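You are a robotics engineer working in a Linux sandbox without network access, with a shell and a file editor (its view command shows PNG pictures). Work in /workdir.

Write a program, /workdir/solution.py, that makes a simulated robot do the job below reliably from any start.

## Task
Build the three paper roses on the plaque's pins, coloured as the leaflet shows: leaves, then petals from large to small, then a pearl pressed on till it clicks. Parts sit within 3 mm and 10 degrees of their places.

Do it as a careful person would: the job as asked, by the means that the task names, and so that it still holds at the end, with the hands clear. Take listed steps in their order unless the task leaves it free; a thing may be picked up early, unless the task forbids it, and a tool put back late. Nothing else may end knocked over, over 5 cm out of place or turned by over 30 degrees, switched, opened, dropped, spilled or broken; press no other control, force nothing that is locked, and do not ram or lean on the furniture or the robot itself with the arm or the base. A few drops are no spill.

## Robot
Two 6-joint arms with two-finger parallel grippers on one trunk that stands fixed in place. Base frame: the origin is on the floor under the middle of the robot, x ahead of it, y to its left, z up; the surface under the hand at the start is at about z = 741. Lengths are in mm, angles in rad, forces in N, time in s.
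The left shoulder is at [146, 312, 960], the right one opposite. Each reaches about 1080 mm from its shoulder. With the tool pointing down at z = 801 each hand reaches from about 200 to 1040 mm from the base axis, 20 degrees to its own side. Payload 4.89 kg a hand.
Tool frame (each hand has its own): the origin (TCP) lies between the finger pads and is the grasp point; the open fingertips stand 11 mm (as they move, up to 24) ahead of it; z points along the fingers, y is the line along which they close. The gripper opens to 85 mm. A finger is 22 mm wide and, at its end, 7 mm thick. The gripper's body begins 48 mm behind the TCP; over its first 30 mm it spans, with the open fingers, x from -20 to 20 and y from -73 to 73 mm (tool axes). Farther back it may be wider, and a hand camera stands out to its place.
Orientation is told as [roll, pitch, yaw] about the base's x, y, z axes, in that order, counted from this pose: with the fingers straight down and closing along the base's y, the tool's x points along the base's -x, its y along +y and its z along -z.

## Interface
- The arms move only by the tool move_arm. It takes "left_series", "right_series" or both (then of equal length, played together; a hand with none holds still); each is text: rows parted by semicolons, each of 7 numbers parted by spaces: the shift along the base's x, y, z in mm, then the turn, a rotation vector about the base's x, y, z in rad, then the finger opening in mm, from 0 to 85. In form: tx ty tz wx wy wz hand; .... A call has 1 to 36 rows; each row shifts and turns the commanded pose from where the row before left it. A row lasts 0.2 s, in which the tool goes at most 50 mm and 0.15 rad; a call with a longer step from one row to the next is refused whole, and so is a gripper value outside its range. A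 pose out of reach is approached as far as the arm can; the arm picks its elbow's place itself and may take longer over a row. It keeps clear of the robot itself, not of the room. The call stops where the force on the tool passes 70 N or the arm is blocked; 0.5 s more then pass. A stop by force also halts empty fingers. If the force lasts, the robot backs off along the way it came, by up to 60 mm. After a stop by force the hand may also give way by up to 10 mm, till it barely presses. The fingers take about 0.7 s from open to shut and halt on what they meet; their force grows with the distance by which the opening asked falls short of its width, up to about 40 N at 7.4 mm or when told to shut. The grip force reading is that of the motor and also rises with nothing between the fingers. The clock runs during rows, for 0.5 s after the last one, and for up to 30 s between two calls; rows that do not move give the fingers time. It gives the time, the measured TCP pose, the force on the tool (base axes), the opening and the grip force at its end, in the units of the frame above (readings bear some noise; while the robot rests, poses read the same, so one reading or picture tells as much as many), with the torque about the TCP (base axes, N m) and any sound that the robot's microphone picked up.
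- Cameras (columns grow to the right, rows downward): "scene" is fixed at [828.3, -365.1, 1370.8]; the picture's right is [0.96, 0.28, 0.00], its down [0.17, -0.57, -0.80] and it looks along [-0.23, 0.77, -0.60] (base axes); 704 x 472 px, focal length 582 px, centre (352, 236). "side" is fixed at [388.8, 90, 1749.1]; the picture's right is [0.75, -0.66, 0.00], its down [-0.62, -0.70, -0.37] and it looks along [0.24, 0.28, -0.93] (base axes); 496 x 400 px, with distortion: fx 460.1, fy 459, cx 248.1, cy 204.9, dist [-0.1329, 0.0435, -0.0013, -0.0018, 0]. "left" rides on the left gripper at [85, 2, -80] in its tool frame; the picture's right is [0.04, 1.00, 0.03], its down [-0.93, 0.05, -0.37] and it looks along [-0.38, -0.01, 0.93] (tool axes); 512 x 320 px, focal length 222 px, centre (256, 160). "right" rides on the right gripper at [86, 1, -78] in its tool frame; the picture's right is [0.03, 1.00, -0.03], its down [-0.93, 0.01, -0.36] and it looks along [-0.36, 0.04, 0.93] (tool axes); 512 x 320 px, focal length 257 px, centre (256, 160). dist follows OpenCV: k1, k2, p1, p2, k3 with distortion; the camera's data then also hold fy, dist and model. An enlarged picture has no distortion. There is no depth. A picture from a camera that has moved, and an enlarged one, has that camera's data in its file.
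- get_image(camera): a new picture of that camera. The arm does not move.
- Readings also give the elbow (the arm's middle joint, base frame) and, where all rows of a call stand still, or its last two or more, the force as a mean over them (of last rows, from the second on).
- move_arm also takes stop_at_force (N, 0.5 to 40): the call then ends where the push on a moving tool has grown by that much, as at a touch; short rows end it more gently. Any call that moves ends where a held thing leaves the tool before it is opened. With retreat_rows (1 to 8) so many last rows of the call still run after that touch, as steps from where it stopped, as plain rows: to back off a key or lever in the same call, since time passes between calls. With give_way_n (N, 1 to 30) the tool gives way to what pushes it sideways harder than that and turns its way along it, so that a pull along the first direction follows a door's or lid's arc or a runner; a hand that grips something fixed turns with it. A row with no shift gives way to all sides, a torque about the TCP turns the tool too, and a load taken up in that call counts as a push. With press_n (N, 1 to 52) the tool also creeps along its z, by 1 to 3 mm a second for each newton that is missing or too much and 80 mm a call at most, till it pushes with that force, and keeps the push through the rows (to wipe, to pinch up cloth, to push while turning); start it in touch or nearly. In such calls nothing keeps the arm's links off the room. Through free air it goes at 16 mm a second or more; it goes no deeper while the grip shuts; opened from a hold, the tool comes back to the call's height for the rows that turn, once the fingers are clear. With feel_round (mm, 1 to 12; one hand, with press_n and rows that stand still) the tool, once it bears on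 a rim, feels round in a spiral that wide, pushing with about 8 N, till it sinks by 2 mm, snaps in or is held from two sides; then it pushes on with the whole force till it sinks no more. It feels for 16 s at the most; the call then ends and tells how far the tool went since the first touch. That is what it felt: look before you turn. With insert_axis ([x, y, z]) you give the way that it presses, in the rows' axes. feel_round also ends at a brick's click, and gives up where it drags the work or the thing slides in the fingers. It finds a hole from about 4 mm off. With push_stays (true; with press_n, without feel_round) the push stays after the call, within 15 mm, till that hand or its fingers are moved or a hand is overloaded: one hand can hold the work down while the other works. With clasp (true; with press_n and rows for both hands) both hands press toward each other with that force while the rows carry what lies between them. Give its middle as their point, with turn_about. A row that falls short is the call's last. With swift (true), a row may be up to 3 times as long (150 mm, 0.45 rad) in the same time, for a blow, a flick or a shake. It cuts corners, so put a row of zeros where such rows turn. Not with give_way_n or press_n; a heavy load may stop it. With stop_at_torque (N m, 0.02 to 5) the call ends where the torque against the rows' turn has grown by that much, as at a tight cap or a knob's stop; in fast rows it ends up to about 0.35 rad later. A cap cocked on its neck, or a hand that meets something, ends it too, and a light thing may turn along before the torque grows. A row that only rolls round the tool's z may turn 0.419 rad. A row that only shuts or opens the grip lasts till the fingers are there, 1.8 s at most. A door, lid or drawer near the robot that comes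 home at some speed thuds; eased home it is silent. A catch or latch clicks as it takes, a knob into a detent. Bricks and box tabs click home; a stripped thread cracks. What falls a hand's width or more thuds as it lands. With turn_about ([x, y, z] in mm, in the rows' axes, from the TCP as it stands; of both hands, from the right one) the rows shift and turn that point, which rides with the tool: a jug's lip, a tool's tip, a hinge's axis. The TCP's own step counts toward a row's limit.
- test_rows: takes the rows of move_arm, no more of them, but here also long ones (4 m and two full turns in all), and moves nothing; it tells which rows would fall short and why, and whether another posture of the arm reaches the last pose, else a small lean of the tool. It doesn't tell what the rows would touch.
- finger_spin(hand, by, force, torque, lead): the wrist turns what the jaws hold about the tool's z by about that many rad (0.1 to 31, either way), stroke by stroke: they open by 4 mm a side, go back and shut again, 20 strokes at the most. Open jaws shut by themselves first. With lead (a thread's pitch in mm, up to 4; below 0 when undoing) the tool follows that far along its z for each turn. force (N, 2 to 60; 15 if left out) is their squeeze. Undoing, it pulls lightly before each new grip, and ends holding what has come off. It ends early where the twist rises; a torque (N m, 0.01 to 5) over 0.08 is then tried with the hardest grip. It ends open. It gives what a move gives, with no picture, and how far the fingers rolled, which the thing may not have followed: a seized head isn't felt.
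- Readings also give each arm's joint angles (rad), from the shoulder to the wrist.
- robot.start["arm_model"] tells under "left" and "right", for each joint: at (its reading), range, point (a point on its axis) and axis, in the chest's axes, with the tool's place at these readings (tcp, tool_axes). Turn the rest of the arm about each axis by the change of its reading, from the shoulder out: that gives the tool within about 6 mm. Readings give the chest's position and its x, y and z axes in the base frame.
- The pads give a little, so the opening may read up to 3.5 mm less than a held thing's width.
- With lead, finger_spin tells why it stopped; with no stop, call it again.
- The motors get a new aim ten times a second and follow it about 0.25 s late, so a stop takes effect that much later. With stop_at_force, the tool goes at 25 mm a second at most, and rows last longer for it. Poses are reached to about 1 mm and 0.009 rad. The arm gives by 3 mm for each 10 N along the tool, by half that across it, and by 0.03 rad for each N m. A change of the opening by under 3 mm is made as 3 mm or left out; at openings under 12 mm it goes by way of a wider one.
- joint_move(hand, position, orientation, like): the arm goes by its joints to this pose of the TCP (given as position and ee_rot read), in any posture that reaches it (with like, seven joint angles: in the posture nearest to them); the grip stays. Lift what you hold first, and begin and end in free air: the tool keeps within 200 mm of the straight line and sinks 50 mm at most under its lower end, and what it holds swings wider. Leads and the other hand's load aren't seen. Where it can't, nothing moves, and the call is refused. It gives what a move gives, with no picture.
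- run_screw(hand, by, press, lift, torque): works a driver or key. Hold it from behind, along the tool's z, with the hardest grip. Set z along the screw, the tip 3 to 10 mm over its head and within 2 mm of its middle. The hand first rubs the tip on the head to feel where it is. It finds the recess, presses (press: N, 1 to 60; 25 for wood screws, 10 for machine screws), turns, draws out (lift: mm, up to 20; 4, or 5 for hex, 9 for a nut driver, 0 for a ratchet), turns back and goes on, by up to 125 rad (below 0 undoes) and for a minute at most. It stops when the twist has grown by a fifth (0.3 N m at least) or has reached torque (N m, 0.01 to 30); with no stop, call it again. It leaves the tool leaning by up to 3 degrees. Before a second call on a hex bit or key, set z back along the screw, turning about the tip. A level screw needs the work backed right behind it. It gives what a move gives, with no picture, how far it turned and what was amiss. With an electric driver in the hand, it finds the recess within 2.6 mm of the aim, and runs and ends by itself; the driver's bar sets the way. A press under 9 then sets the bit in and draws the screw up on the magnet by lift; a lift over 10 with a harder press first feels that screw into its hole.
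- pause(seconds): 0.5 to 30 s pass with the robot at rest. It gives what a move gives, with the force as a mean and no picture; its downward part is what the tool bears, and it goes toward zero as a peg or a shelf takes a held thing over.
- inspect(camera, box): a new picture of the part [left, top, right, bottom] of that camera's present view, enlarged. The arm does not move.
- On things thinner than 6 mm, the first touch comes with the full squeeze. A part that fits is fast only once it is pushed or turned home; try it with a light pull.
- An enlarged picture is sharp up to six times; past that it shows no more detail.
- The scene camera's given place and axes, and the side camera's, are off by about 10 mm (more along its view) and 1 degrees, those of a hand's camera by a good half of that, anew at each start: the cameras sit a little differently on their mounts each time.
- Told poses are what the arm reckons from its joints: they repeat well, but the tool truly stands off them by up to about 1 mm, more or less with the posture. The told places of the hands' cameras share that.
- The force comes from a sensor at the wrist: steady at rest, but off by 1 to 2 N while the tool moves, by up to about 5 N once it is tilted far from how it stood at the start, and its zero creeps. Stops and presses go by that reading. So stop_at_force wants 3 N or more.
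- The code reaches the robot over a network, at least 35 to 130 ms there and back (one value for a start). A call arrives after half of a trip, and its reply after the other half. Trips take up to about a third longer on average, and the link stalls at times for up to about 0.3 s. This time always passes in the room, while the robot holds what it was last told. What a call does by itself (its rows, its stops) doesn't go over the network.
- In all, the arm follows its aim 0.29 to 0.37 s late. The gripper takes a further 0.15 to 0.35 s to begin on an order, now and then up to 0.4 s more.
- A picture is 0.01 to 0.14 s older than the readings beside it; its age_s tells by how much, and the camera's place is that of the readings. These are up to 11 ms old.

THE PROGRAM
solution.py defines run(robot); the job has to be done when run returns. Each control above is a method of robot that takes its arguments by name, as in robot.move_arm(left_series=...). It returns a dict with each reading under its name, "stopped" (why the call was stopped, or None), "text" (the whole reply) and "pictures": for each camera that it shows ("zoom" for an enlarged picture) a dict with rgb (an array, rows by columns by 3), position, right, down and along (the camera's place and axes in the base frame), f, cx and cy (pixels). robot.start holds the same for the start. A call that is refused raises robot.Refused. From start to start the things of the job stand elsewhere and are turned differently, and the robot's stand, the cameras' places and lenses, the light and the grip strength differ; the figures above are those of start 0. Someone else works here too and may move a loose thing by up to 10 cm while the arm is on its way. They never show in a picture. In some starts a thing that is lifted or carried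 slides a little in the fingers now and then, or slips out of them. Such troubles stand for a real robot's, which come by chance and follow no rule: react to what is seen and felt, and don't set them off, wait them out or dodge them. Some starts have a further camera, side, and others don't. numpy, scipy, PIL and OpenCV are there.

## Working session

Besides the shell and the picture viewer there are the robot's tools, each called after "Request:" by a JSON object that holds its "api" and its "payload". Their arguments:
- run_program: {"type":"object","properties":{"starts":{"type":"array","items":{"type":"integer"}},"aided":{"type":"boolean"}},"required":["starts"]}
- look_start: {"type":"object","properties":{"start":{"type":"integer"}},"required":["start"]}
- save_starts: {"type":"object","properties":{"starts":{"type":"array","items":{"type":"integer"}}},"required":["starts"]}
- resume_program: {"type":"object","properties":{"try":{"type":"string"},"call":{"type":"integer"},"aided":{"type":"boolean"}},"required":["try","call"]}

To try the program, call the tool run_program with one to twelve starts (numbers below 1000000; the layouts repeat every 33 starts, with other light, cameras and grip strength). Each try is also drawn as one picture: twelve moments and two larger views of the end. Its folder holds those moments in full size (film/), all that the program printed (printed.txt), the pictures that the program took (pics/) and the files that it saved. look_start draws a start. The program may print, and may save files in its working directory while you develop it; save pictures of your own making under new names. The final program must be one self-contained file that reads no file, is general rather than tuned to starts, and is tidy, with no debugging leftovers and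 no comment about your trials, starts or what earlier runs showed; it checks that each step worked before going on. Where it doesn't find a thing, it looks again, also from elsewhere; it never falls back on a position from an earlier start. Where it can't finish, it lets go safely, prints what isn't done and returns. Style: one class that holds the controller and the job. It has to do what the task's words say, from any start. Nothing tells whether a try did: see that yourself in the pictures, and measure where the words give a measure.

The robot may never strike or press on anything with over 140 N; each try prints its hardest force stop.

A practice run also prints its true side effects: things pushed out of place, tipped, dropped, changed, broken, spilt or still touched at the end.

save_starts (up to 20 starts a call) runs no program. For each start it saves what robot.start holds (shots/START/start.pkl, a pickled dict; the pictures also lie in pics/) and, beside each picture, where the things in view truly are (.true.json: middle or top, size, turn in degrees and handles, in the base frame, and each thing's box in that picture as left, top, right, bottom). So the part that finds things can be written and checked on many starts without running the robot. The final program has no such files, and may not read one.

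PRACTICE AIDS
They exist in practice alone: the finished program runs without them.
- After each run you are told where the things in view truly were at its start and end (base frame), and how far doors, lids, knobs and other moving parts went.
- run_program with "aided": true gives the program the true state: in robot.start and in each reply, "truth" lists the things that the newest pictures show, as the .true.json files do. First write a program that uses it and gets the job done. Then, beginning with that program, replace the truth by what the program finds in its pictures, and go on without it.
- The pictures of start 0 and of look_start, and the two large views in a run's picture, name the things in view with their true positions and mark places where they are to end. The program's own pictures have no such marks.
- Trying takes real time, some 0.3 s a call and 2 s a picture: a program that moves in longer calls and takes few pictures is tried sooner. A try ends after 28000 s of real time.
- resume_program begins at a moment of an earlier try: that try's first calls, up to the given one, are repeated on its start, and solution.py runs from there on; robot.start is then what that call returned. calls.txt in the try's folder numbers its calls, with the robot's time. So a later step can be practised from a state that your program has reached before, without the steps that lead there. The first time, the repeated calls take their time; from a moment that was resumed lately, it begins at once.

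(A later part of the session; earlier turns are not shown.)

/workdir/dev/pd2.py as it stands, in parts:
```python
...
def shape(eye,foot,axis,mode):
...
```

Request:
{"api": "run_program", "payload": {"starts": [190040,860205,882845,210108,551890,907004,423463,201057,361774,777413,64219,438870]}}

```text
start 190040: the program ran to its end; ended at 960 s after 614 calls; force stops 0; side effects: none; picture: runs/049_start190040/film.png
truly, at the start (base frame, mm): leaf ring middle [887.0, 407.0, 743.0], turned -93.0 degrees; leaf ring middle [540.0, 241.0, 743.0], turned -69.0 degrees; leaf ring middle [828.0, 247.0, 743.0], turned -75.0 degrees; large petal cup middle [742.0, 428.0, 744.0], turned 10.0 degrees; large petal cup middle [911.0, 218.0, 744.0], turned 127.0 degrees; large petal cup middle [457.0, 74.0, 744.0], turned 30.0 degrees; medium petal cup middle [476.0, 485.0, 745.0], turned -62.0 degrees; medium petal cup middle [597.0, 339.0, 745.0], turned -59.0 degrees; medium petal cup middle [880.0, 44.0, 745.0], turned 47.0 degrees; small petal cup middle [795.0, 110.0, 745.0], turned 95.0 degrees; small petal cup middle [649.0, -17.0, 745.0], turned 161.0 degrees; small petal cup middle [849.0, 132.0, 745.0], turned -89.0 degrees; pearl stud middle [725.0, 38.0, 744.0], turned -117.0 degrees; pearl stud middle [813.0, 362.0, 744.0], turned -91.0 degrees; pearl stud middle [932.0, 470.0, 744.0], turned -109.0 degrees; short shop wall middle [647.0, -100.0, 781.0], turned -85.0 degrees
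truly, at the end (base frame, mm): leaf ring middle [688.0, 194.0, 755.0], turned -90.0 degrees; leaf ring middle [688.0, 268.0, 755.0], turned -89.0 degrees; leaf ring middle [688.0, 343.0, 755.0], turned -89.0 degrees; large petal cup middle [688.0, 343.0, 762.0], turned 31.0 degrees; large petal cup middle [687.0, 269.0, 762.0], turned 151.0 degrees; large petal cup middle [688.0, 194.0, 762.0], turned 31.0 degrees; medium petal cup middle [687.0, 343.0, 768.0], turned -87.0 degrees; medium petal cup middle [688.0, 268.0, 768.0], turned -17.0 degrees; medium petal cup middle [688.0, 194.0, 768.0], turned 53.0 degrees; small petal cup middle [688.0, 343.0, 774.0], turned 91.0 degrees; small petal cup middle [687.0, 269.0, 774.0], turned 90.0 degrees; small petal cup middle [688.0, 194.0, 774.0], turned -91.0 degrees; pearl stud middle [688.0, 269.0, 784.0], turned 68.0 degrees; pearl stud middle [688.0, 343.0, 784.0], turned 34.0 degrees; pearl stud middle [688.0, 194.0, 784.0], turned 37.0 degrees; door plaque middle [678.0, 269.0, 760.0], turned -90.0 degrees
all three roses are built

start 860205: the program ran to its end; ended at 898 s after 630 calls; force stops 0; side effects: none; picture: runs/049_start860205/film.png
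truly, at the start (base frame, mm): leaf ring middle [818.0, 165.0, 751.0], turned 36.0 degrees; leaf ring middle [900.0, 95.0, 751.0], turned -64.0 degrees; leaf ring middle [570.0, 260.0, 751.0], turned 102.0 degrees; large petal cup middle [881.0, 265.0, 753.0], turned -156.0 degrees; large petal cup middle [988.0, 396.0, 753.0], turned -50.0 degrees; large petal cup middle [696.0, 445.0, 753.0], turned 169.0 degrees; medium petal cup middle [589.0, 162.0, 753.0], turned -66.0 degrees; medium petal cup middle [633.0, 393.0, 753.0], turned -48.0 degrees; medium petal cup middle [806.0, 389.0, 753.0], turned 6.0 degrees; small petal cup middle [799.0, 89.0, 753.0], turned 88.0 degrees; small petal cup middle [922.0, 197.0, 753.0], turned -71.0 degrees; small petal cup middle [761.0, 6.0, 753.0], turned -136.0 degrees; pearl stud middle [566.0, 41.0, 753.0], turned 116.0 degrees; pearl stud middle [679.0, 22.0, 753.0], turned 62.0 degrees; pearl stud middle [940.0, 275.0, 753.0], turned -33.0 degrees; short shop wall middle [666.0, -132.0, 789.0], turned -107.0 degrees
truly, at the end (base frame, mm): leaf ring middle [743.0, 274.0, 763.0], turned 41.0 degrees; leaf ring middle [730.0, 201.0, 763.0], turned -100.0 degrees; leaf ring middle [717.0, 128.0, 763.0], turned 116.0 degrees; large petal cup middle [742.0, 274.0, 770.0], turned -101.0 degrees; large petal cup middle [729.0, 201.0, 770.0], turned -40.0 degrees; large petal cup middle [717.0, 128.0, 770.0], turned 138.0 degrees; medium petal cup middle [743.0, 273.0, 777.0], turned -27.0 degrees; medium petal cup middle [730.0, 201.0, 777.0], turned -28.0 degrees; medium petal cup middle [716.0, 128.0, 777.0], turned -28.0 degrees; small petal cup middle [743.0, 273.0, 783.0], turned 80.0 degrees; small petal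 cup middle [730.0, 201.0, 783.0], turned -100.0 degrees; small petal cup middle [717.0, 128.0, 783.0], turned -100.0 degrees; pearl stud middle [717.0, 128.0, 792.0], turned 72.0 degrees; pearl stud middle [730.0, 201.0, 792.0], turned 69.0 degrees; pearl stud middle [743.0, 274.0, 792.0], turned 85.0 degrees; door plaque middle [720.0, 203.0, 768.0], turned -100.0 degrees
trouble: the part is not in the fingers
all three roses are built

start 882845: the program ran to its end; ended at 895 s after 599 calls; force stops 0; side effects: none; picture: runs/049_start882845/film.png
truly, at the start (base frame, mm): leaf ring middle [953.0, 432.0, 745.0], turned 151.0 degrees; leaf ring middle [841.0, 486.0, 745.0], turned 49.0 degrees; leaf ring middle [833.0, 37.0, 745.0], turned 74.0 degrees; large petal cup middle [1007.0, 389.0, 746.0], turned 48.0 degrees; large petal cup middle [937.0, 215.0, 746.0], turned 11.0 degrees; large petal cup middle [897.0, 370.0, 746.0], turned -103.0 degrees; medium petal cup middle [630.0, 404.0, 746.0], turned -30.0 degrees; medium petal cup middle [878.0, 288.0, 746.0], turned -16.0 degrees; medium petal cup middle [610.0, 310.0, 746.0], turned 23.0 degrees; small petal cup middle [819.0, 554.0, 747.0], turned -60.0 degrees; small petal cup middle [716.0, 529.0, 747.0], turned -109.0 degrees; small petal cup middle [770.0, 102.0, 747.0], turned -8.0 degrees; pearl stud middle [884.0, 109.0, 746.0], turned 81.0 degrees; pearl stud middle [868.0, 146.0, 746.0], turned -26.0 degrees; pearl stud middle [704.0, 122.0, 746.0], turned -134.0 degrees; street lamp middle [606.0, -91.0, 790.0], turned -109.0 degrees
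truly, at the end (base frame, mm): leaf ring middle [813.0, 374.0, 756.0], turned -176.0 degrees; leaf ring middle [796.0, 304.0, 756.0], turned 41.0 degrees; leaf ring middle [780.0, 235.0, 756.0], turned 114.0 degrees; large petal cup middle [813.0, 373.0, 763.0], turned 78.0 degrees; large petal cup middle [796.0, 304.0, 763.0], turned 18.0 degrees; large petal cup middle [780.0, 234.0, 763.0], turned -104.0 degrees; medium petal cup middle [813.0, 373.0, 769.0], turned -31.0 degrees; medium petal cup middle [796.0, 304.0, 769.0], turned -29.0 degrees; medium petal cup middle [780.0, 234.0, 769.0], turned 42.0 degrees; small petal cup middle [812.0, 374.0, 775.0], turned -14.0 degrees; small petal cup middle [796.0, 304.0, 775.0], turned -104.0 degrees; small petal cup middle [781.0, 235.0, 775.0], turned 76.0 degrees; pearl stud middle [780.0, 234.0, 784.0], turned 71.0 degrees; pearl stud middle [812.0, 374.0, 784.0], turned 45.0 degrees; pearl stud middle [796.0, 304.0, 784.0], turned 70.0 degrees; door plaque middle [787.0, 306.0, 761.0], turned -103.0 degrees
trouble: the part is no longer where it was seen
all three roses are built

start 210108: the program ran to its end; ended at 988 s after 635 calls; force stops 0; side effects: none; picture: runs/049_start210108/film.png
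truly, at the start (base frame, mm): leaf ring middle [978.0, 308.0, 735.0], turned -73.0 degrees; leaf ring middle [957.0, 129.0, 735.0], turned -88.0 degrees; leaf ring middle [641.0, 321.0, 735.0], turned 86.0 degrees; large petal cup middle [863.0, 399.0, 736.0], turned 3.0 degrees; large petal cup middle [787.0, 424.0, 736.0], turned -50.0 degrees; large petal cup middle [838.0, 206.0, 736.0], turned -179.0 degrees; medium petal cup middle [760.0, -1.0, 737.0], turned 70.0 degrees; medium petal cup middle [908.0, -14.0, 737.0], turned -5.0 degrees; medium petal cup middle [1009.0, 429.0, 737.0], turned -51.0 degrees; small petal cup middle [917.0, 205.0, 737.0], turned 19.0 degrees; small petal cup middle [636.0, 86.0, 737.0], turned 102.0 degrees; small petal cup middle [674.0, 198.0, 737.0], turned -165.0 degrees; pearl stud middle [875.0, 41.0, 737.0], turned 45.0 degrees; pearl stud middle [838.0, 79.0, 737.0], turned -149.0 degrees; pearl stud middle [761.0, 374.0, 737.0], turned -89.0 degrees; street lamp middle [623.0, -207.0, 779.0], turned -106.0 degrees
truly, at the end (base frame, mm): leaf ring middle [748.0, 135.0, 746.0], turned -97.0 degrees; leaf ring middle [755.0, 205.0, 746.0], turned -97.0 degrees; leaf ring middle [763.0, 276.0, 746.0], turned 119.0 degrees; large petal cup middle [763.0, 275.0, 753.0], turned 24.0 degrees; large petal cup middle [756.0, 205.0, 753.0], turned -36.0 degrees; large petal cup middle [748.0, 135.0, 753.0], turned -155.0 degrees; medium petal cup middle [763.0, 276.0, 759.0], turned 119.0 degrees; medium petal cup middle [756.0, 205.0, 759.0], turned -96.0 degrees; medium petal cup middle [748.0, 135.0, 759.0], turned -20.0 degrees; small petal cup middle [764.0, 275.0, 765.0], turned -3.0 degrees; small petal cup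 middle [756.0, 205.0, 765.0], turned 84.0 degrees; small petal cup middle [749.0, 134.0, 765.0], turned -95.0 degrees; pearl stud middle [748.0, 135.0, 774.0], turned 30.0 degrees; pearl stud middle [756.0, 205.0, 774.0], turned 135.0 degrees; pearl stud middle [763.0, 275.0, 774.0], turned 37.0 degrees; door plaque middle [747.0, 206.0, 751.0], turned -96.0 degrees
all three roses are built

start 551890: the program ran to its end; ended at 850 s after 572 calls; force stops 0; side effects: none; picture: runs/049_start551890/film.png
truly, at the start (base frame, mm): leaf ring middle [877.0, 514.0, 744.0], turned 125.0 degrees; leaf ring middle [578.0, 461.0, 744.0], turned 76.0 degrees; leaf ring middle [780.0, 408.0, 744.0], turned -10.0 degrees; large petal cup middle [609.0, 528.0, 745.0], turned -108.0 degrees; large petal cup middle [883.0, 304.0, 745.0], turned -26.0 degrees; large petal cup middle [682.0, 538.0, 745.0], turned -178.0 degrees; medium petal cup middle [714.0, 119.0, 746.0], turned 35.0 degrees; medium petal cup middle [549.0, 272.0, 746.0], turned -2.0 degrees; medium petal cup middle [819.0, 133.0, 746.0], turned 5.0 degrees; small petal cup middle [453.0, 344.0, 746.0], turned 141.0 degrees; small petal cup middle [804.0, 323.0, 746.0], turned -4.0 degrees; small petal cup middle [912.0, 397.0, 746.0], turned 108.0 degrees; pearl stud middle [748.0, 547.0, 746.0], turned 110.0 degrees; pearl stud middle [621.0, 587.0, 746.0], turned 34.0 degrees; pearl stud middle [795.0, 238.0, 746.0], turned -144.0 degrees; short shop wall middle [688.0, 12.0, 783.0], turned -75.0 degrees
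truly, at the end (base frame, mm): leaf ring middle [687.0, 287.0, 755.0], turned 118.0 degrees; leaf ring middle [693.0, 359.0, 755.0], turned 50.0 degrees; leaf ring middle [699.0, 431.0, 755.0], turned -21.0 degrees; large petal cup middle [699.0, 430.0, 762.0], turned -93.0 degrees; large petal cup middle [694.0, 359.0, 762.0], turned -34.0 degrees; large petal cup middle [687.0, 287.0, 762.0], turned -156.0 degrees; medium petal cup middle [699.0, 430.0, 768.0], turned -95.0 degrees; medium petal cup middle [693.0, 359.0, 768.0], turned 51.0 degrees; medium petal cup middle [687.0, 287.0, 768.0], turned 49.0 degrees; small petal cup middle [700.0, 431.0, 774.0], turned 174.0 degrees; small petal cup middle [694.0, 359.0, 774.0], turned -5.0 degrees; small petal cup middle [687.0, 287.0, 774.0], turned 85.0 degrees; pearl stud middle [700.0, 430.0, 783.0], turned 81.0 degrees; pearl stud middle [687.0, 287.0, 783.0], turned 69.0 degrees; pearl stud middle [694.0, 359.0, 783.0], turned 77.0 degrees; door plaque middle [684.0, 359.0, 760.0], turned -95.0 degrees
all three roses are built

start 907004: the program ran to its end; ended at 934 s after 630 calls; force stops 0; side effects: none; picture: runs/049_start907004/film.png
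truly, at the start (base frame, mm): leaf ring middle [787.0, 344.0, 743.0], turned 91.0 degrees; leaf ring middle [330.0, 512.0, 743.0], turned 149.0 degrees; leaf ring middle [695.0, 468.0, 743.0], turned -52.0 degrees; large petal cup middle [499.0, 354.0, 744.0], turned -100.0 degrees; large petal cup middle [551.0, 613.0, 744.0], turned -45.0 degrees; large petal cup middle [432.0, 464.0, 744.0], turned -128.0 degrees; medium petal cup middle [701.0, 550.0, 745.0], turned 126.0 degrees; medium petal cup middle [858.0, 333.0, 745.0], turned 19.0 degrees; medium petal cup middle [759.0, 259.0, 745.0], turned 40.0 degrees; small petal cup middle [709.0, 612.0, 745.0], turned -35.0 degrees; small petal cup middle [852.0, 496.0, 745.0], turned -113.0 degrees; small petal cup middle [437.0, 265.0, 745.0], turned -131.0 degrees; pearl stud middle [784.0, 581.0, 745.0], turned 50.0 degrees; pearl stud middle [724.0, 312.0, 745.0], turned 161.0 degrees; pearl stud middle [706.0, 107.0, 745.0], turned 179.0 degrees; shop sign middle [651.0, 0.0, 761.0], turned -87.0 degrees
truly, at the end (base frame, mm): leaf ring middle [612.0, 368.0, 755.0], turned 131.0 degrees; leaf ring middle [617.0, 293.0, 755.0], turned 131.0 degrees; leaf ring middle [608.0, 444.0, 755.0], turned -90.0 degrees; large petal cup middle [607.0, 444.0, 762.0], turned -88.0 degrees; large petal cup middle [613.0, 368.0, 762.0], turned -24.0 degrees; large petal cup middle [617.0, 293.0, 762.0], turned -147.0 degrees; medium petal cup middle [608.0, 444.0, 769.0], turned 131.0 degrees; medium petal cup middle [613.0, 368.0, 769.0], turned 58.0 degrees; medium petal cup middle [617.0, 292.0, 769.0], turned 58.0 degrees; small petal cup middle [608.0, 444.0, 775.0], turned 4.0 degrees; small petal cup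 middle [613.0, 368.0, 775.0], turned -87.0 degrees; small petal cup middle [617.0, 293.0, 775.0], turned -86.0 degrees; pearl stud middle [612.0, 368.0, 784.0], turned 83.0 degrees; pearl stud middle [608.0, 443.0, 784.0], turned -176.0 degrees; pearl stud middle [617.0, 293.0, 784.0], turned 47.0 degrees; door plaque middle [602.0, 367.0, 760.0], turned -87.0 degrees
all three roses are built

start 423463: the program ran to its end; ended at 984 s after 642 calls; force stops 0; side effects: none; picture: runs/049_start423463/film.png
truly, at the start (base frame, mm): leaf ring middle [956.0, 123.0, 744.0], turned -152.0 degrees; leaf ring middle [596.0, 202.0, 744.0], turned 122.0 degrees; leaf ring middle [663.0, 244.0, 744.0], turned 7.0 degrees; large petal cup middle [613.0, 344.0, 745.0], turned -6.0 degrees; large petal cup middle [601.0, 513.0, 745.0], turned -139.0 degrees; large petal cup middle [646.0, 565.0, 745.0], turned 136.0 degrees; medium petal cup middle [903.0, 209.0, 746.0], turned -96.0 degrees; medium petal cup middle [923.0, 276.0, 746.0], turned -171.0 degrees; medium petal cup middle [655.0, 653.0, 746.0], turned 60.0 degrees; small petal cup middle [886.0, 457.0, 746.0], turned -42.0 degrees; small petal cup middle [722.0, 187.0, 746.0], turned -178.0 degrees; small petal cup middle [911.0, 656.0, 746.0], turned -100.0 degrees; pearl stud middle [837.0, 590.0, 745.0], turned 90.0 degrees; pearl stud middle [852.0, 425.0, 745.0], turned -6.0 degrees; pearl stud middle [940.0, 396.0, 745.0], turned 165.0 degrees; short shop wall middle [745.0, 35.0, 783.0], turned -42.0 degrees
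truly, at the end (base frame, mm): leaf ring middle [760.0, 344.0, 755.0], turned -162.0 degrees; leaf ring middle [761.0, 416.0, 755.0], turned 125.0 degrees; leaf ring middle [761.0, 487.0, 755.0], turned 53.0 degrees; large petal cup middle [761.0, 487.0, 762.0], turned -29.0 degrees; large petal cup middle [760.0, 415.0, 762.0], turned -150.0 degrees; large petal cup middle [760.0, 343.0, 762.0], turned 150.0 degrees; medium petal cup middle [761.0, 487.0, 768.0], turned -87.0 degrees; medium petal cup middle [761.0, 416.0, 768.0], turned -89.0 degrees; medium petal cup middle [760.0, 343.0, 768.0], turned 54.0 degrees; small petal cup middle [761.0, 487.0, 774.0], turned -1.0 degrees; small petal cup middle [761.0, 415.0, 774.0], turned 180.0 degrees; small petal cup middle [760.0, 343.0, 774.0], turned -91.0 degrees; pearl stud middle [760.0, 343.0, 783.0], turned 76.0 degrees; pearl stud middle [761.0, 487.0, 783.0], turned 95.0 degrees; pearl stud middle [761.0, 415.0, 783.0], turned 57.0 degrees; door plaque middle [751.0, 415.0, 760.0], turned -90.0 degrees
all three roses are built

start 201057: the program ran to its end; ended at 940 s after 644 calls; force stops 0; side effects: none; picture: runs/049_start201057/film.png
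truly, at the start (base frame, mm): leaf ring middle [731.0, 387.0, 744.0], turned 16.0 degrees; leaf ring middle [605.0, 330.0, 744.0], turned -89.0 degrees; leaf ring middle [901.0, 356.0, 744.0], turned 120.0 degrees; large petal cup middle [438.0, 99.0, 745.0], turned -66.0 degrees; large petal cup middle [703.0, 33.0, 745.0], turned -109.0 degrees; large petal cup middle [813.0, 53.0, 745.0], turned 175.0 degrees; medium petal cup middle [696.0, 442.0, 745.0], turned -27.0 degrees; medium petal cup middle [893.0, 67.0, 745.0], turned 157.0 degrees; medium petal cup middle [541.0, 209.0, 745.0], turned 109.0 degrees; small petal cup middle [818.0, 201.0, 746.0], turned 109.0 degrees; small petal cup middle [856.0, 281.0, 746.0], turned -51.0 degrees; small petal cup middle [568.0, 70.0, 746.0], turned 129.0 degrees; pearl stud middle [895.0, -14.0, 745.0], turned 134.0 degrees; pearl stud middle [751.0, 95.0, 745.0], turned -27.0 degrees; pearl stud middle [504.0, 161.0, 745.0], turned 76.0 degrees; short shop wall middle [684.0, -103.0, 785.0], turned -88.0 degrees
truly, at the end (base frame, mm): leaf ring middle [711.0, 299.0, 755.0], turned 46.0 degrees; leaf ring middle [700.0, 226.0, 755.0], turned -99.0 degrees; leaf ring middle [690.0, 152.0, 755.0], turned 117.0 degrees; large petal cup middle [711.0, 299.0, 763.0], turned -38.0 degrees; large petal cup middle [701.0, 225.0, 763.0], turned -39.0 degrees; large petal cup middle [689.0, 153.0, 763.0], turned -160.0 degrees; medium petal cup middle [712.0, 299.0, 769.0], turned -27.0 degrees; medium petal cup middle [701.0, 226.0, 769.0], turned -170.0 degrees; medium petal cup middle [690.0, 152.0, 769.0], turned 117.0 degrees; small petal cup middle [712.0, 299.0, 775.0], turned 83.0 degrees; small petal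 cup middle [701.0, 226.0, 775.0], turned -8.0 degrees; small petal cup middle [690.0, 153.0, 775.0], turned 172.0 degrees; pearl stud middle [690.0, 153.0, 784.0], turned 87.0 degrees; pearl stud middle [712.0, 299.0, 784.0], turned 118.0 degrees; pearl stud middle [701.0, 226.0, 784.0], turned 68.0 degrees; door plaque middle [691.0, 227.0, 760.0], turned -99.0 degrees
trouble: the part is no longer where it was seen
all three roses are built

start 361774: the program ran to its end; ended at 947 s after 630 calls; force stops 0; side effects: none; picture: runs/049_start361774/film.png
truly, at the start (base frame, mm): leaf ring middle [756.0, 67.0, 752.0], turned -72.0 degrees; leaf ring middle [647.0, -39.0, 752.0], turned 145.0 degrees; leaf ring middle [919.0, -33.0, 752.0], turned 176.0 degrees; large petal cup middle [873.0, 220.0, 753.0], turned -50.0 degrees; large petal cup middle [911.0, 326.0, 753.0], turned 63.0 degrees; large petal cup middle [873.0, 459.0, 753.0], turned -19.0 degrees; medium petal cup middle [687.0, 343.0, 754.0], turned -79.0 degrees; medium petal cup middle [769.0, 469.0, 754.0], turned -125.0 degrees; medium petal cup middle [938.0, 42.0, 754.0], turned 121.0 degrees; small petal cup middle [620.0, 179.0, 754.0], turned 131.0 degrees; small petal cup middle [1018.0, 193.0, 754.0], turned 37.0 degrees; small petal cup middle [930.0, 144.0, 754.0], turned -135.0 degrees; pearl stud middle [702.0, 439.0, 753.0], turned -132.0 degrees; pearl stud middle [961.0, 427.0, 753.0], turned -150.0 degrees; pearl stud middle [572.0, 53.0, 753.0], turned -124.0 degrees; short shop wall middle [759.0, -112.0, 791.0], turned -95.0 degrees
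truly, at the end (base frame, mm): leaf ring middle [792.0, 314.0, 763.0], turned -94.0 degrees; leaf ring middle [779.0, 174.0, 763.0], turned 121.0 degrees; leaf ring middle [786.0, 244.0, 763.0], turned -28.0 degrees; large petal cup middle [791.0, 315.0, 770.0], turned -36.0 degrees; large petal cup middle [785.0, 245.0, 770.0], turned 83.0 degrees; large petal cup middle [779.0, 174.0, 770.0], turned -35.0 degrees; medium petal cup middle [792.0, 315.0, 776.0], turned -24.0 degrees; medium petal cup middle [785.0, 245.0, 776.0], turned -166.0 degrees; medium petal cup middle [778.0, 175.0, 776.0], turned 120.0 degrees; small petal cup middle [792.0, 315.0, 782.0], turned 174.0 degrees; small petal cup middle [785.0, 245.0, 782.0], turned 82.0 degrees; small petal cup middle [779.0, 175.0, 782.0], turned -93.0 degrees; pearl stud middle [792.0, 315.0, 790.0], turned 76.0 degrees; pearl stud middle [785.0, 245.0, 790.0], turned 86.0 degrees; pearl stud middle [779.0, 175.0, 790.0], turned 70.0 degrees; door plaque middle [776.0, 246.0, 768.0], turned -95.0 degrees
trouble: the part is no longer where it was seen
all three roses are built

start 777413: the program ran to its end; ended at 898 s after 593 calls; force stops 0; side effects: none; picture: runs/049_start777413/film.png
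truly, at the start (base frame, mm): leaf ring middle [787.0, 344.0, 743.0], turned 91.0 degrees; leaf ring middle [330.0, 512.0, 743.0], turned 149.0 degrees; leaf ring middle [695.0, 467.0, 743.0], turned -52.0 degrees; large petal cup middle [499.0, 354.0, 744.0], turned -100.0 degrees; large petal cup middle [551.0, 612.0, 744.0], turned -45.0 degrees; large petal cup middle [432.0, 463.0, 744.0], turned -128.0 degrees; medium petal cup middle [702.0, 550.0, 745.0], turned 126.0 degrees; medium petal cup middle [858.0, 333.0, 745.0], turned 19.0 degrees; medium petal cup middle [759.0, 259.0, 745.0], turned 40.0 degrees; small petal cup middle [710.0, 612.0, 745.0], turned -35.0 degrees; small petal cup middle [852.0, 496.0, 745.0], turned -113.0 degrees; small petal cup middle [437.0, 265.0, 745.0], turned -131.0 degrees; pearl stud middle [784.0, 581.0, 745.0], turned 50.0 degrees; pearl stud middle [724.0, 312.0, 745.0], turned 161.0 degrees; pearl stud middle [706.0, 107.0, 745.0], turned 179.0 degrees; short shop wall middle [697.0, 13.0, 785.0], turned -87.0 degrees
truly, at the end (base frame, mm): leaf ring middle [613.0, 368.0, 755.0], turned 57.0 degrees; leaf ring middle [617.0, 293.0, 755.0], turned 129.0 degrees; leaf ring middle [608.0, 443.0, 755.0], turned -88.0 degrees; large petal cup middle [608.0, 444.0, 762.0], turned -86.0 degrees; large petal cup middle [612.0, 368.0, 762.0], turned -26.0 degrees; large petal cup middle [617.0, 293.0, 762.0], turned -146.0 degrees; medium petal cup middle [608.0, 444.0, 769.0], turned 129.0 degrees; medium petal cup middle [613.0, 368.0, 769.0], turned 59.0 degrees; medium petal cup middle [617.0, 293.0, 769.0], turned 57.0 degrees; small petal cup middle [607.0, 444.0, 775.0], turned 5.0 degrees; small petal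 cup middle [612.0, 368.0, 775.0], turned -90.0 degrees; small petal cup middle [617.0, 293.0, 775.0], turned -88.0 degrees; pearl stud middle [612.0, 368.0, 784.0], turned 76.0 degrees; pearl stud middle [608.0, 443.0, 784.0], turned 71.0 degrees; pearl stud middle [617.0, 293.0, 784.0], turned 69.0 degrees; door plaque middle [603.0, 367.0, 760.0], turned -87.0 degrees
trouble: the part is no longer where it was seen
all three roses are built

start 64219: the program ran to its end; ended at 859 s after 583 calls; force stops 0; side effects: none; picture: runs/049_start64219/film.png
truly, at the start (base frame, mm): leaf ring middle [877.0, -17.0, 746.0], turned -114.0 degrees; leaf ring middle [646.0, 48.0, 746.0], turned 96.0 degrees; leaf ring middle [678.0, 459.0, 746.0], turned 152.0 degrees; large petal cup middle [808.0, 275.0, 748.0], turned 62.0 degrees; large petal cup middle [540.0, 288.0, 748.0], turned -36.0 degrees; large petal cup middle [751.0, -16.0, 748.0], turned 111.0 degrees; medium petal cup middle [547.0, -14.0, 748.0], turned -56.0 degrees; medium petal cup middle [599.0, 236.0, 748.0], turned 41.0 degrees; medium petal cup middle [552.0, 151.0, 748.0], turned 81.0 degrees; small petal cup middle [867.0, 155.0, 748.0], turned 166.0 degrees; small petal cup middle [854.0, 368.0, 748.0], turned 115.0 degrees; small petal cup middle [485.0, 194.0, 748.0], turned -147.0 degrees; pearl stud middle [813.0, 157.0, 748.0], turned 28.0 degrees; pearl stud middle [897.0, 254.0, 748.0], turned 48.0 degrees; pearl stud middle [845.0, 77.0, 748.0], turned 105.0 degrees; short shop wall middle [640.0, -213.0, 788.0], turned -124.0 degrees
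truly, at the end (base frame, mm): leaf ring middle [704.0, 161.0, 758.0], turned -97.0 degrees; leaf ring middle [714.0, 234.0, 758.0], turned 117.0 degrees; leaf ring middle [724.0, 305.0, 758.0], turned 119.0 degrees; large petal cup middle [723.0, 305.0, 765.0], turned 22.0 degrees; large petal cup middle [714.0, 233.0, 765.0], turned 24.0 degrees; large petal cup middle [704.0, 162.0, 765.0], turned 142.0 degrees; medium petal cup middle [724.0, 305.0, 771.0], turned -25.0 degrees; medium petal cup middle [714.0, 233.0, 771.0], turned 50.0 degrees; medium petal cup middle [704.0, 161.0, 771.0], turned 48.0 degrees; small petal cup middle [724.0, 305.0, 777.0], turned -97.0 degrees; small petal cup middle [714.0, 233.0, 777.0], turned 81.0 degrees; small petal cup middle [705.0, 161.0, 777.0], turned 172.0 degrees; pearl stud middle [724.0, 305.0, 786.0], turned 70.0 degrees; pearl stud middle [714.0, 233.0, 786.0], turned 61.0 degrees; pearl stud middle [704.0, 161.0, 786.0], turned 35.0 degrees; door plaque middle [705.0, 234.0, 763.0], turned -98.0 degrees
all three roses are built

start 438870: the program ran to its end; ended at 881 s after 602 calls; force stops 0; side effects: none; picture: runs/049_start438870/film.png
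truly, at the start (base frame, mm): leaf ring middle [405.0, 283.0, 739.0], turned -43.0 degrees; leaf ring middle [584.0, 549.0, 739.0], turned -93.0 degrees; leaf ring middle [359.0, 439.0, 739.0], turned -136.0 degrees; large petal cup middle [787.0, 300.0, 740.0], turned 92.0 degrees; large petal cup middle [443.0, 398.0, 740.0], turned -44.0 degrees; large petal cup middle [708.0, 299.0, 740.0], turned -144.0 degrees; medium petal cup middle [671.0, 534.0, 740.0], turned -166.0 degrees; medium petal cup middle [718.0, 468.0, 740.0], turned 140.0 degrees; medium petal cup middle [617.0, 34.0, 740.0], turned -100.0 degrees; small petal cup middle [511.0, 463.0, 741.0], turned -26.0 degrees; small petal cup middle [725.0, 186.0, 741.0], turned -10.0 degrees; small petal cup middle [397.0, 169.0, 741.0], turned 37.0 degrees; pearl stud middle [532.0, 66.0, 740.0], turned 158.0 degrees; pearl stud middle [791.0, 168.0, 740.0], turned 147.0 degrees; pearl stud middle [709.0, 62.0, 740.0], turned 18.0 degrees; short shop wall middle [610.0, -55.0, 776.0], turned -93.0 degrees
truly, at the end (base frame, mm): leaf ring middle [574.0, 312.0, 751.0], turned -16.0 degrees; leaf ring middle [573.0, 387.0, 751.0], turned -90.0 degrees; leaf ring middle [575.0, 237.0, 751.0], turned -161.0 degrees; large petal cup middle [573.0, 387.0, 758.0], turned 151.0 degrees; large petal cup middle [574.0, 313.0, 758.0], turned -88.0 degrees; large petal cup middle [575.0, 237.0, 758.0], turned -152.0 degrees; medium petal cup middle [573.0, 388.0, 764.0], turned -161.0 degrees; medium petal cup middle [574.0, 312.0, 764.0], turned 129.0 degrees; medium petal cup middle [575.0, 237.0, 764.0], turned -93.0 degrees; small petal cup middle [572.0, 387.0, 770.0], turned 0.0 degrees; small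 petal cup middle [574.0, 312.0, 770.0], turned 2.0 degrees; small petal cup middle [575.0, 237.0, 770.0], turned 2.0 degrees; pearl stud middle [574.0, 312.0, 780.0], turned 51.0 degrees; pearl stud middle [573.0, 387.0, 780.0], turned 36.0 degrees; pearl stud middle [575.0, 237.0, 780.0], turned 71.0 degrees; door plaque middle [564.0, 312.0, 756.0], turned -89.0 degrees
trouble: the part is no longer where it was seen
all three roses are built
```

```bash
cd /workdir && python3 - <<'E'
import numpy as np, cv2, glob, json
D={190040:(-90,[-90,-89,-89,31,151,31,-87,-17,53,91,90,-91]),860205:(-100,[41,-100,116,-101,-40,138,-27,-28,-28,80,-100,-100]),
882845:(-103,[-176,41,114,78,18,-104,-31,-29,42,-14,-104,76]),210108:(-96,[-97,-97,119,24,-36,-155,119,-96,-20,-3,84,-95]),
551890:(-95,[118,50,-21,-93,-34,-156,-95,51,49,174,-5,85]),907004:(-87,[131,131,-90,-88,-24,-147,131,58,58,4,-87,-86]),
423463:(-90,[-162,125,53,-29,-150,150,-87,-89,54,-1,180,-91]),201057:(-99,[46,-99,117,-38,-39,-160,-27,-170,117,83,-8,172]),
361774:(-95,[-94,121,-28,-36,83,-35,-24,-166,120,174,82,-93]),777413:(-87,[57,129,-88,-86,-26,-146,129,59,57,5,-90,-88]),
64219:(-98,[-97,117,119,22,24,142,-25,50,48,-97,81,172]),438870:(-89,[-16,-90,-161,151,-88,-152,-161,129,-93,0,2,2])}
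P=np.repeat([72,60,72,90],3); ims=[]
for s,(p,y) in D.items():
    e=(np.array(y)-p+P/2)%P-P/2; print(s,abs(e).max())
    i=cv2.imread(sorted(glob.glob(f'runs/049_start{s}/film/*.png'))[-1]); h,w=i.shape[:2]
    i=cv2.resize(i[int(h*.22):int(h*.95),int(w*.33):],(560,410),interpolation=cv2.INTER_CUBIC); cv2.putText(i,str(s),(5,22),0,0.7,(255,255,255),2); ims.append(i)
cv2.imwrite('/tmp/ends.png',np.vstack([np.hstack(ims[i:i+3]) for i in range(0,12,3)]))
E
cmp solution.py runs/049_start190040/solution.py && echo same
```

```text
190040 3.0
860205 3.0
882845 2.0
210108 4.0
551890 3.0
907004 3.0
423463 3.0
201057 2.0
361774 5.0
777413 3.0
64219 4.0
438870 4.0
same
```

View /tmp/ends.png

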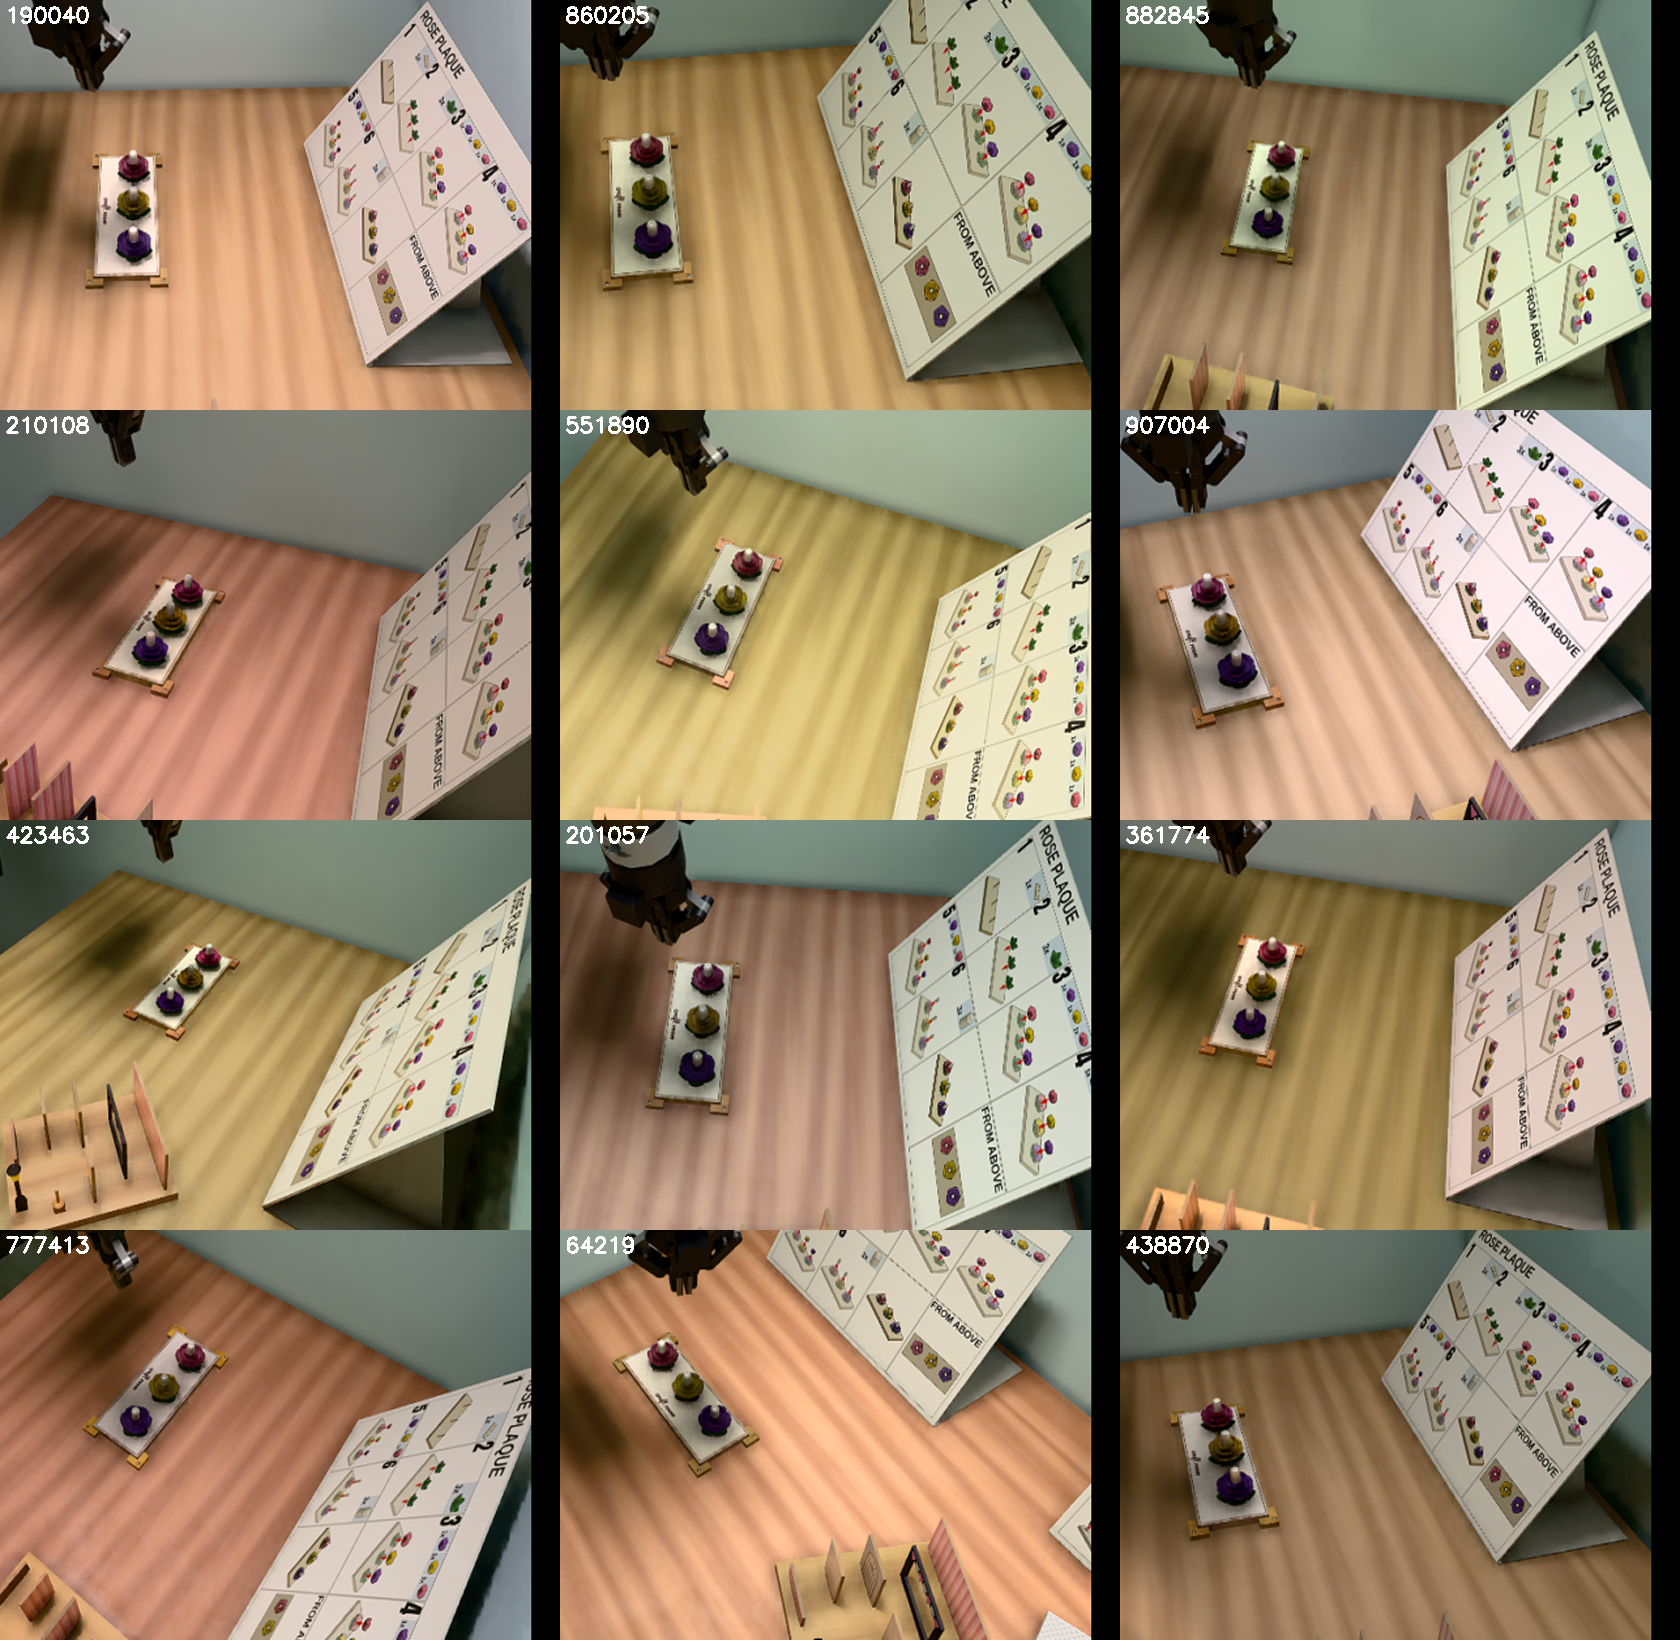

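```bash
cd /workdir && python3 - <<'E'
L=[l.split() for l in open('runs/049_start860205/calls.txt')]
s=''.join('m' if l[3]=='move_arm' else 'I' for l in L)
for i in range(60,len(s),100): print(i+1,s[i:i+100])
E
grep -n "#" solution.py | grep -v "# ------" | cut -c1-150; grep -n "print(" solution.py; grep -n "^import\|^from" solution.py; cmp solution.py dev/final_v6.py && echo final
```

```text
61 ImIIImIIIImIIIIImIIIIIImIIImIIImIIImImImIIImImmmmmmmImImImmmmmmmmImmImIImImmmmmmmmmmmmmmmmmmmImIIImI
161 mmmmmmmmmmmmmImImImmmmImmImIImImmmmmmmmImImImmmmImmImIImImmmmmmImImImmmmmmmmmImmImIImImmmmmmImImImmm
261 mImmImIImImmmmmmImImImmmmImmImIImImmmmmmImImImmmmImmImIImImmmmmmImImImmmmImmImIImImmmmmmImImImmmmmmI
361 mmImIIImImmmmmmImImImmmImmImIImImmmmmmImImImmmImmImIImImmmmmmmmImImImmmmmmmmImmImIImImmmmmmmmmmmmmmm
461 IIIIImImmmmmmmmmmmmmmmIIImImmmmmmmmmImImmmmmmmImmmmmmmmmmmmIImImmmmmmmmmmmmmmmmmmmIImImmmmmmmmImImmm
561 mmmmImmmmmmmmmmmIImImmmmmmmmmmmmmmmIImImmmmmmmmmImImmmmmmmImmmmmmmmmmm
24:# Sizes of the kit are nominal; its true scale is measured from the pins.
32:# Where the camera looks for the stereo map: ahead of and left of the plaque, distance, slant, heading.
36:# Parts in the order of building: width to grip and height; the outline's radius, petals, notches and
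37:# their twist; and the first of the headings at which the pads bear well on it, and their step.
58:# A grip: the part's width, how much wider the fingers open and how much narrower they shut; how high
59:# the pads' lowest corner stands over the part's foot; how far the part's middle lies ahead of that
60:# corner, or else the height at which it meets the pads' middle; whether the fingers feel for the
61:# ground first; and the leans that work, the best first.
1353:        # Right over the pin, the hub beneath a pearl would look like the pearl's cap.
830:                print(f"again: {trouble}")
1531:            print(f"trouble: {trouble}")
1545:                print(f"not done: the {name} rose lacks: {lacking}")
1547:            print("all three roses are built")
7:from collections import namedtuple
8:from contextlib import suppress
10:import cv2
11:import numpy as np
12:from scipy import ndimage
13:from scipy.optimize import least_squares
14:from scipy.spatial import ConvexHull, cKDTree
15:from scipy.spatial.transform import Rotation
final
```

```bash
cd /workdir && sed -n 128,160p runs/049_start860205/calls.txt | tr '\n' ';'; python3 - <<'E'
import glob,cv2,numpy as np
L=[l.split() for l in open('runs/049_start860205/calls.txt') if 'move_arm' not in l]
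F=[f for f in sorted(glob.glob('runs/049_start860205/pics/*.png')) if '/000_' not in f]
print(len(L),len(F))
off=len(F)-len(L); ims=[]
for k,l in enumerate(L):
    if 130<=int(l[0])<=176:
        i=cv2.resize(cv2.imread(F[k+off]),(384,240)); cv2.putText(i,l[0]+' '+F[k+off][-12:-9],(5,20),0,0.6,(255,255,255),2); ims.append(i)
while len(ims)%4: ims.append(0*ims[0])
cv2.imwrite('/tmp/m.png',np.vstack([np.hstack(ims[i:i+4]) for i in range(0,len(ims),4)]))
E
```

```text
128 169.9 s move_arm;129 169.9 s inspect;130 173.8 s move_arm;131 173.9 s inspect;132 175.0 s inspect;133 177.8 s move_arm;134 177.8 s inspect;135 180.4 s move_arm;136 181.7 s move_arm;137 183.4 s move_arm;138 184.4 s move_arm;139 185.5 s move_arm;140 186.6 s move_arm;141 187.7 s move_arm;142 188.7 s move_arm;143 189.8 s move_arm;144 190.9 s move_arm;145 192.0 s move_arm;146 193.0 s move_arm;147 195.5 s move_arm;148 197.6 s move_arm;149 198.6 s move_arm;150 199.7 s move_arm;151 201.0 s move_arm;152 202.2 s move_arm;153 204.1 s move_arm;154 204.2 s inspect;155 208.2 s move_arm;156 208.2 s inspect;157 209.5 s inspect;158 211.2 s inspect;159 214.0 s move_arm;160 214.0 s inspect;200 200
```

View /tmp/m.png

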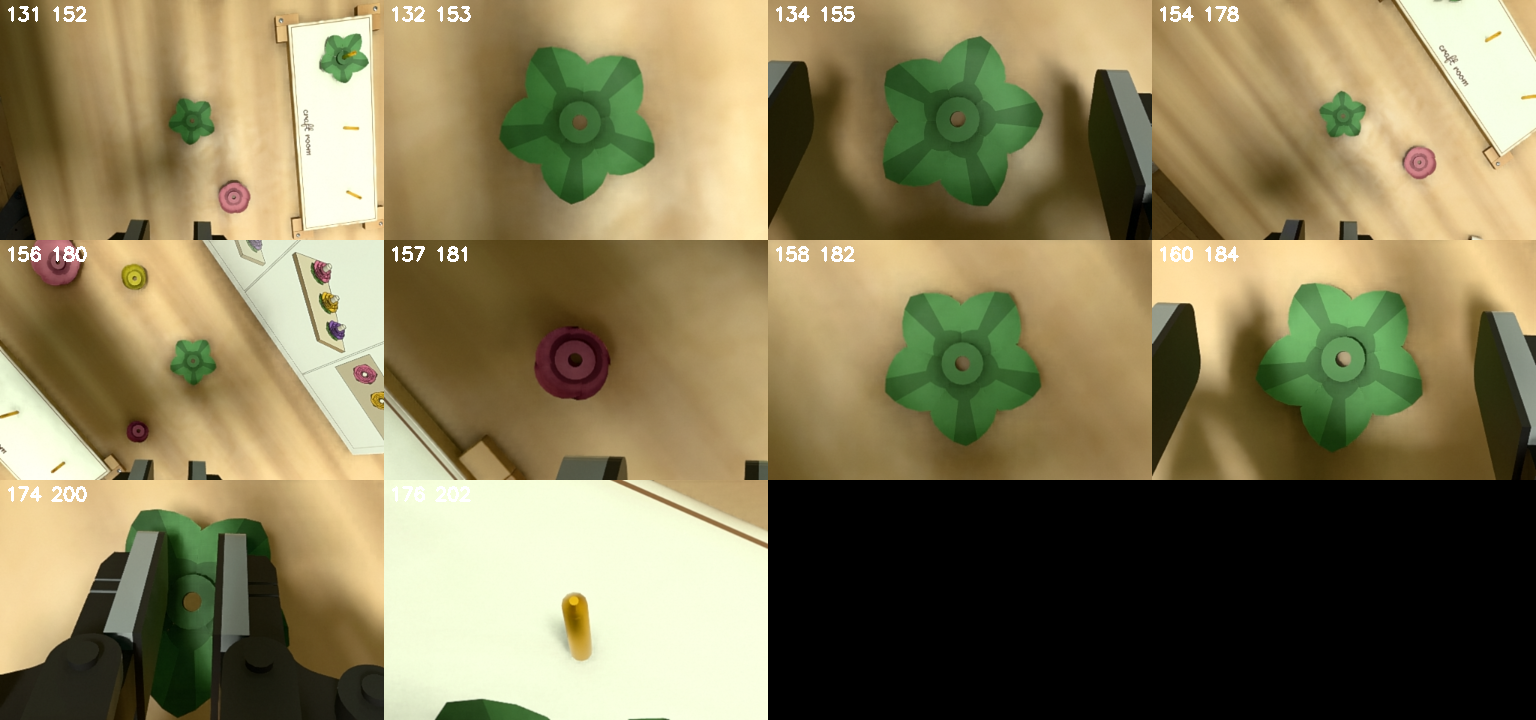

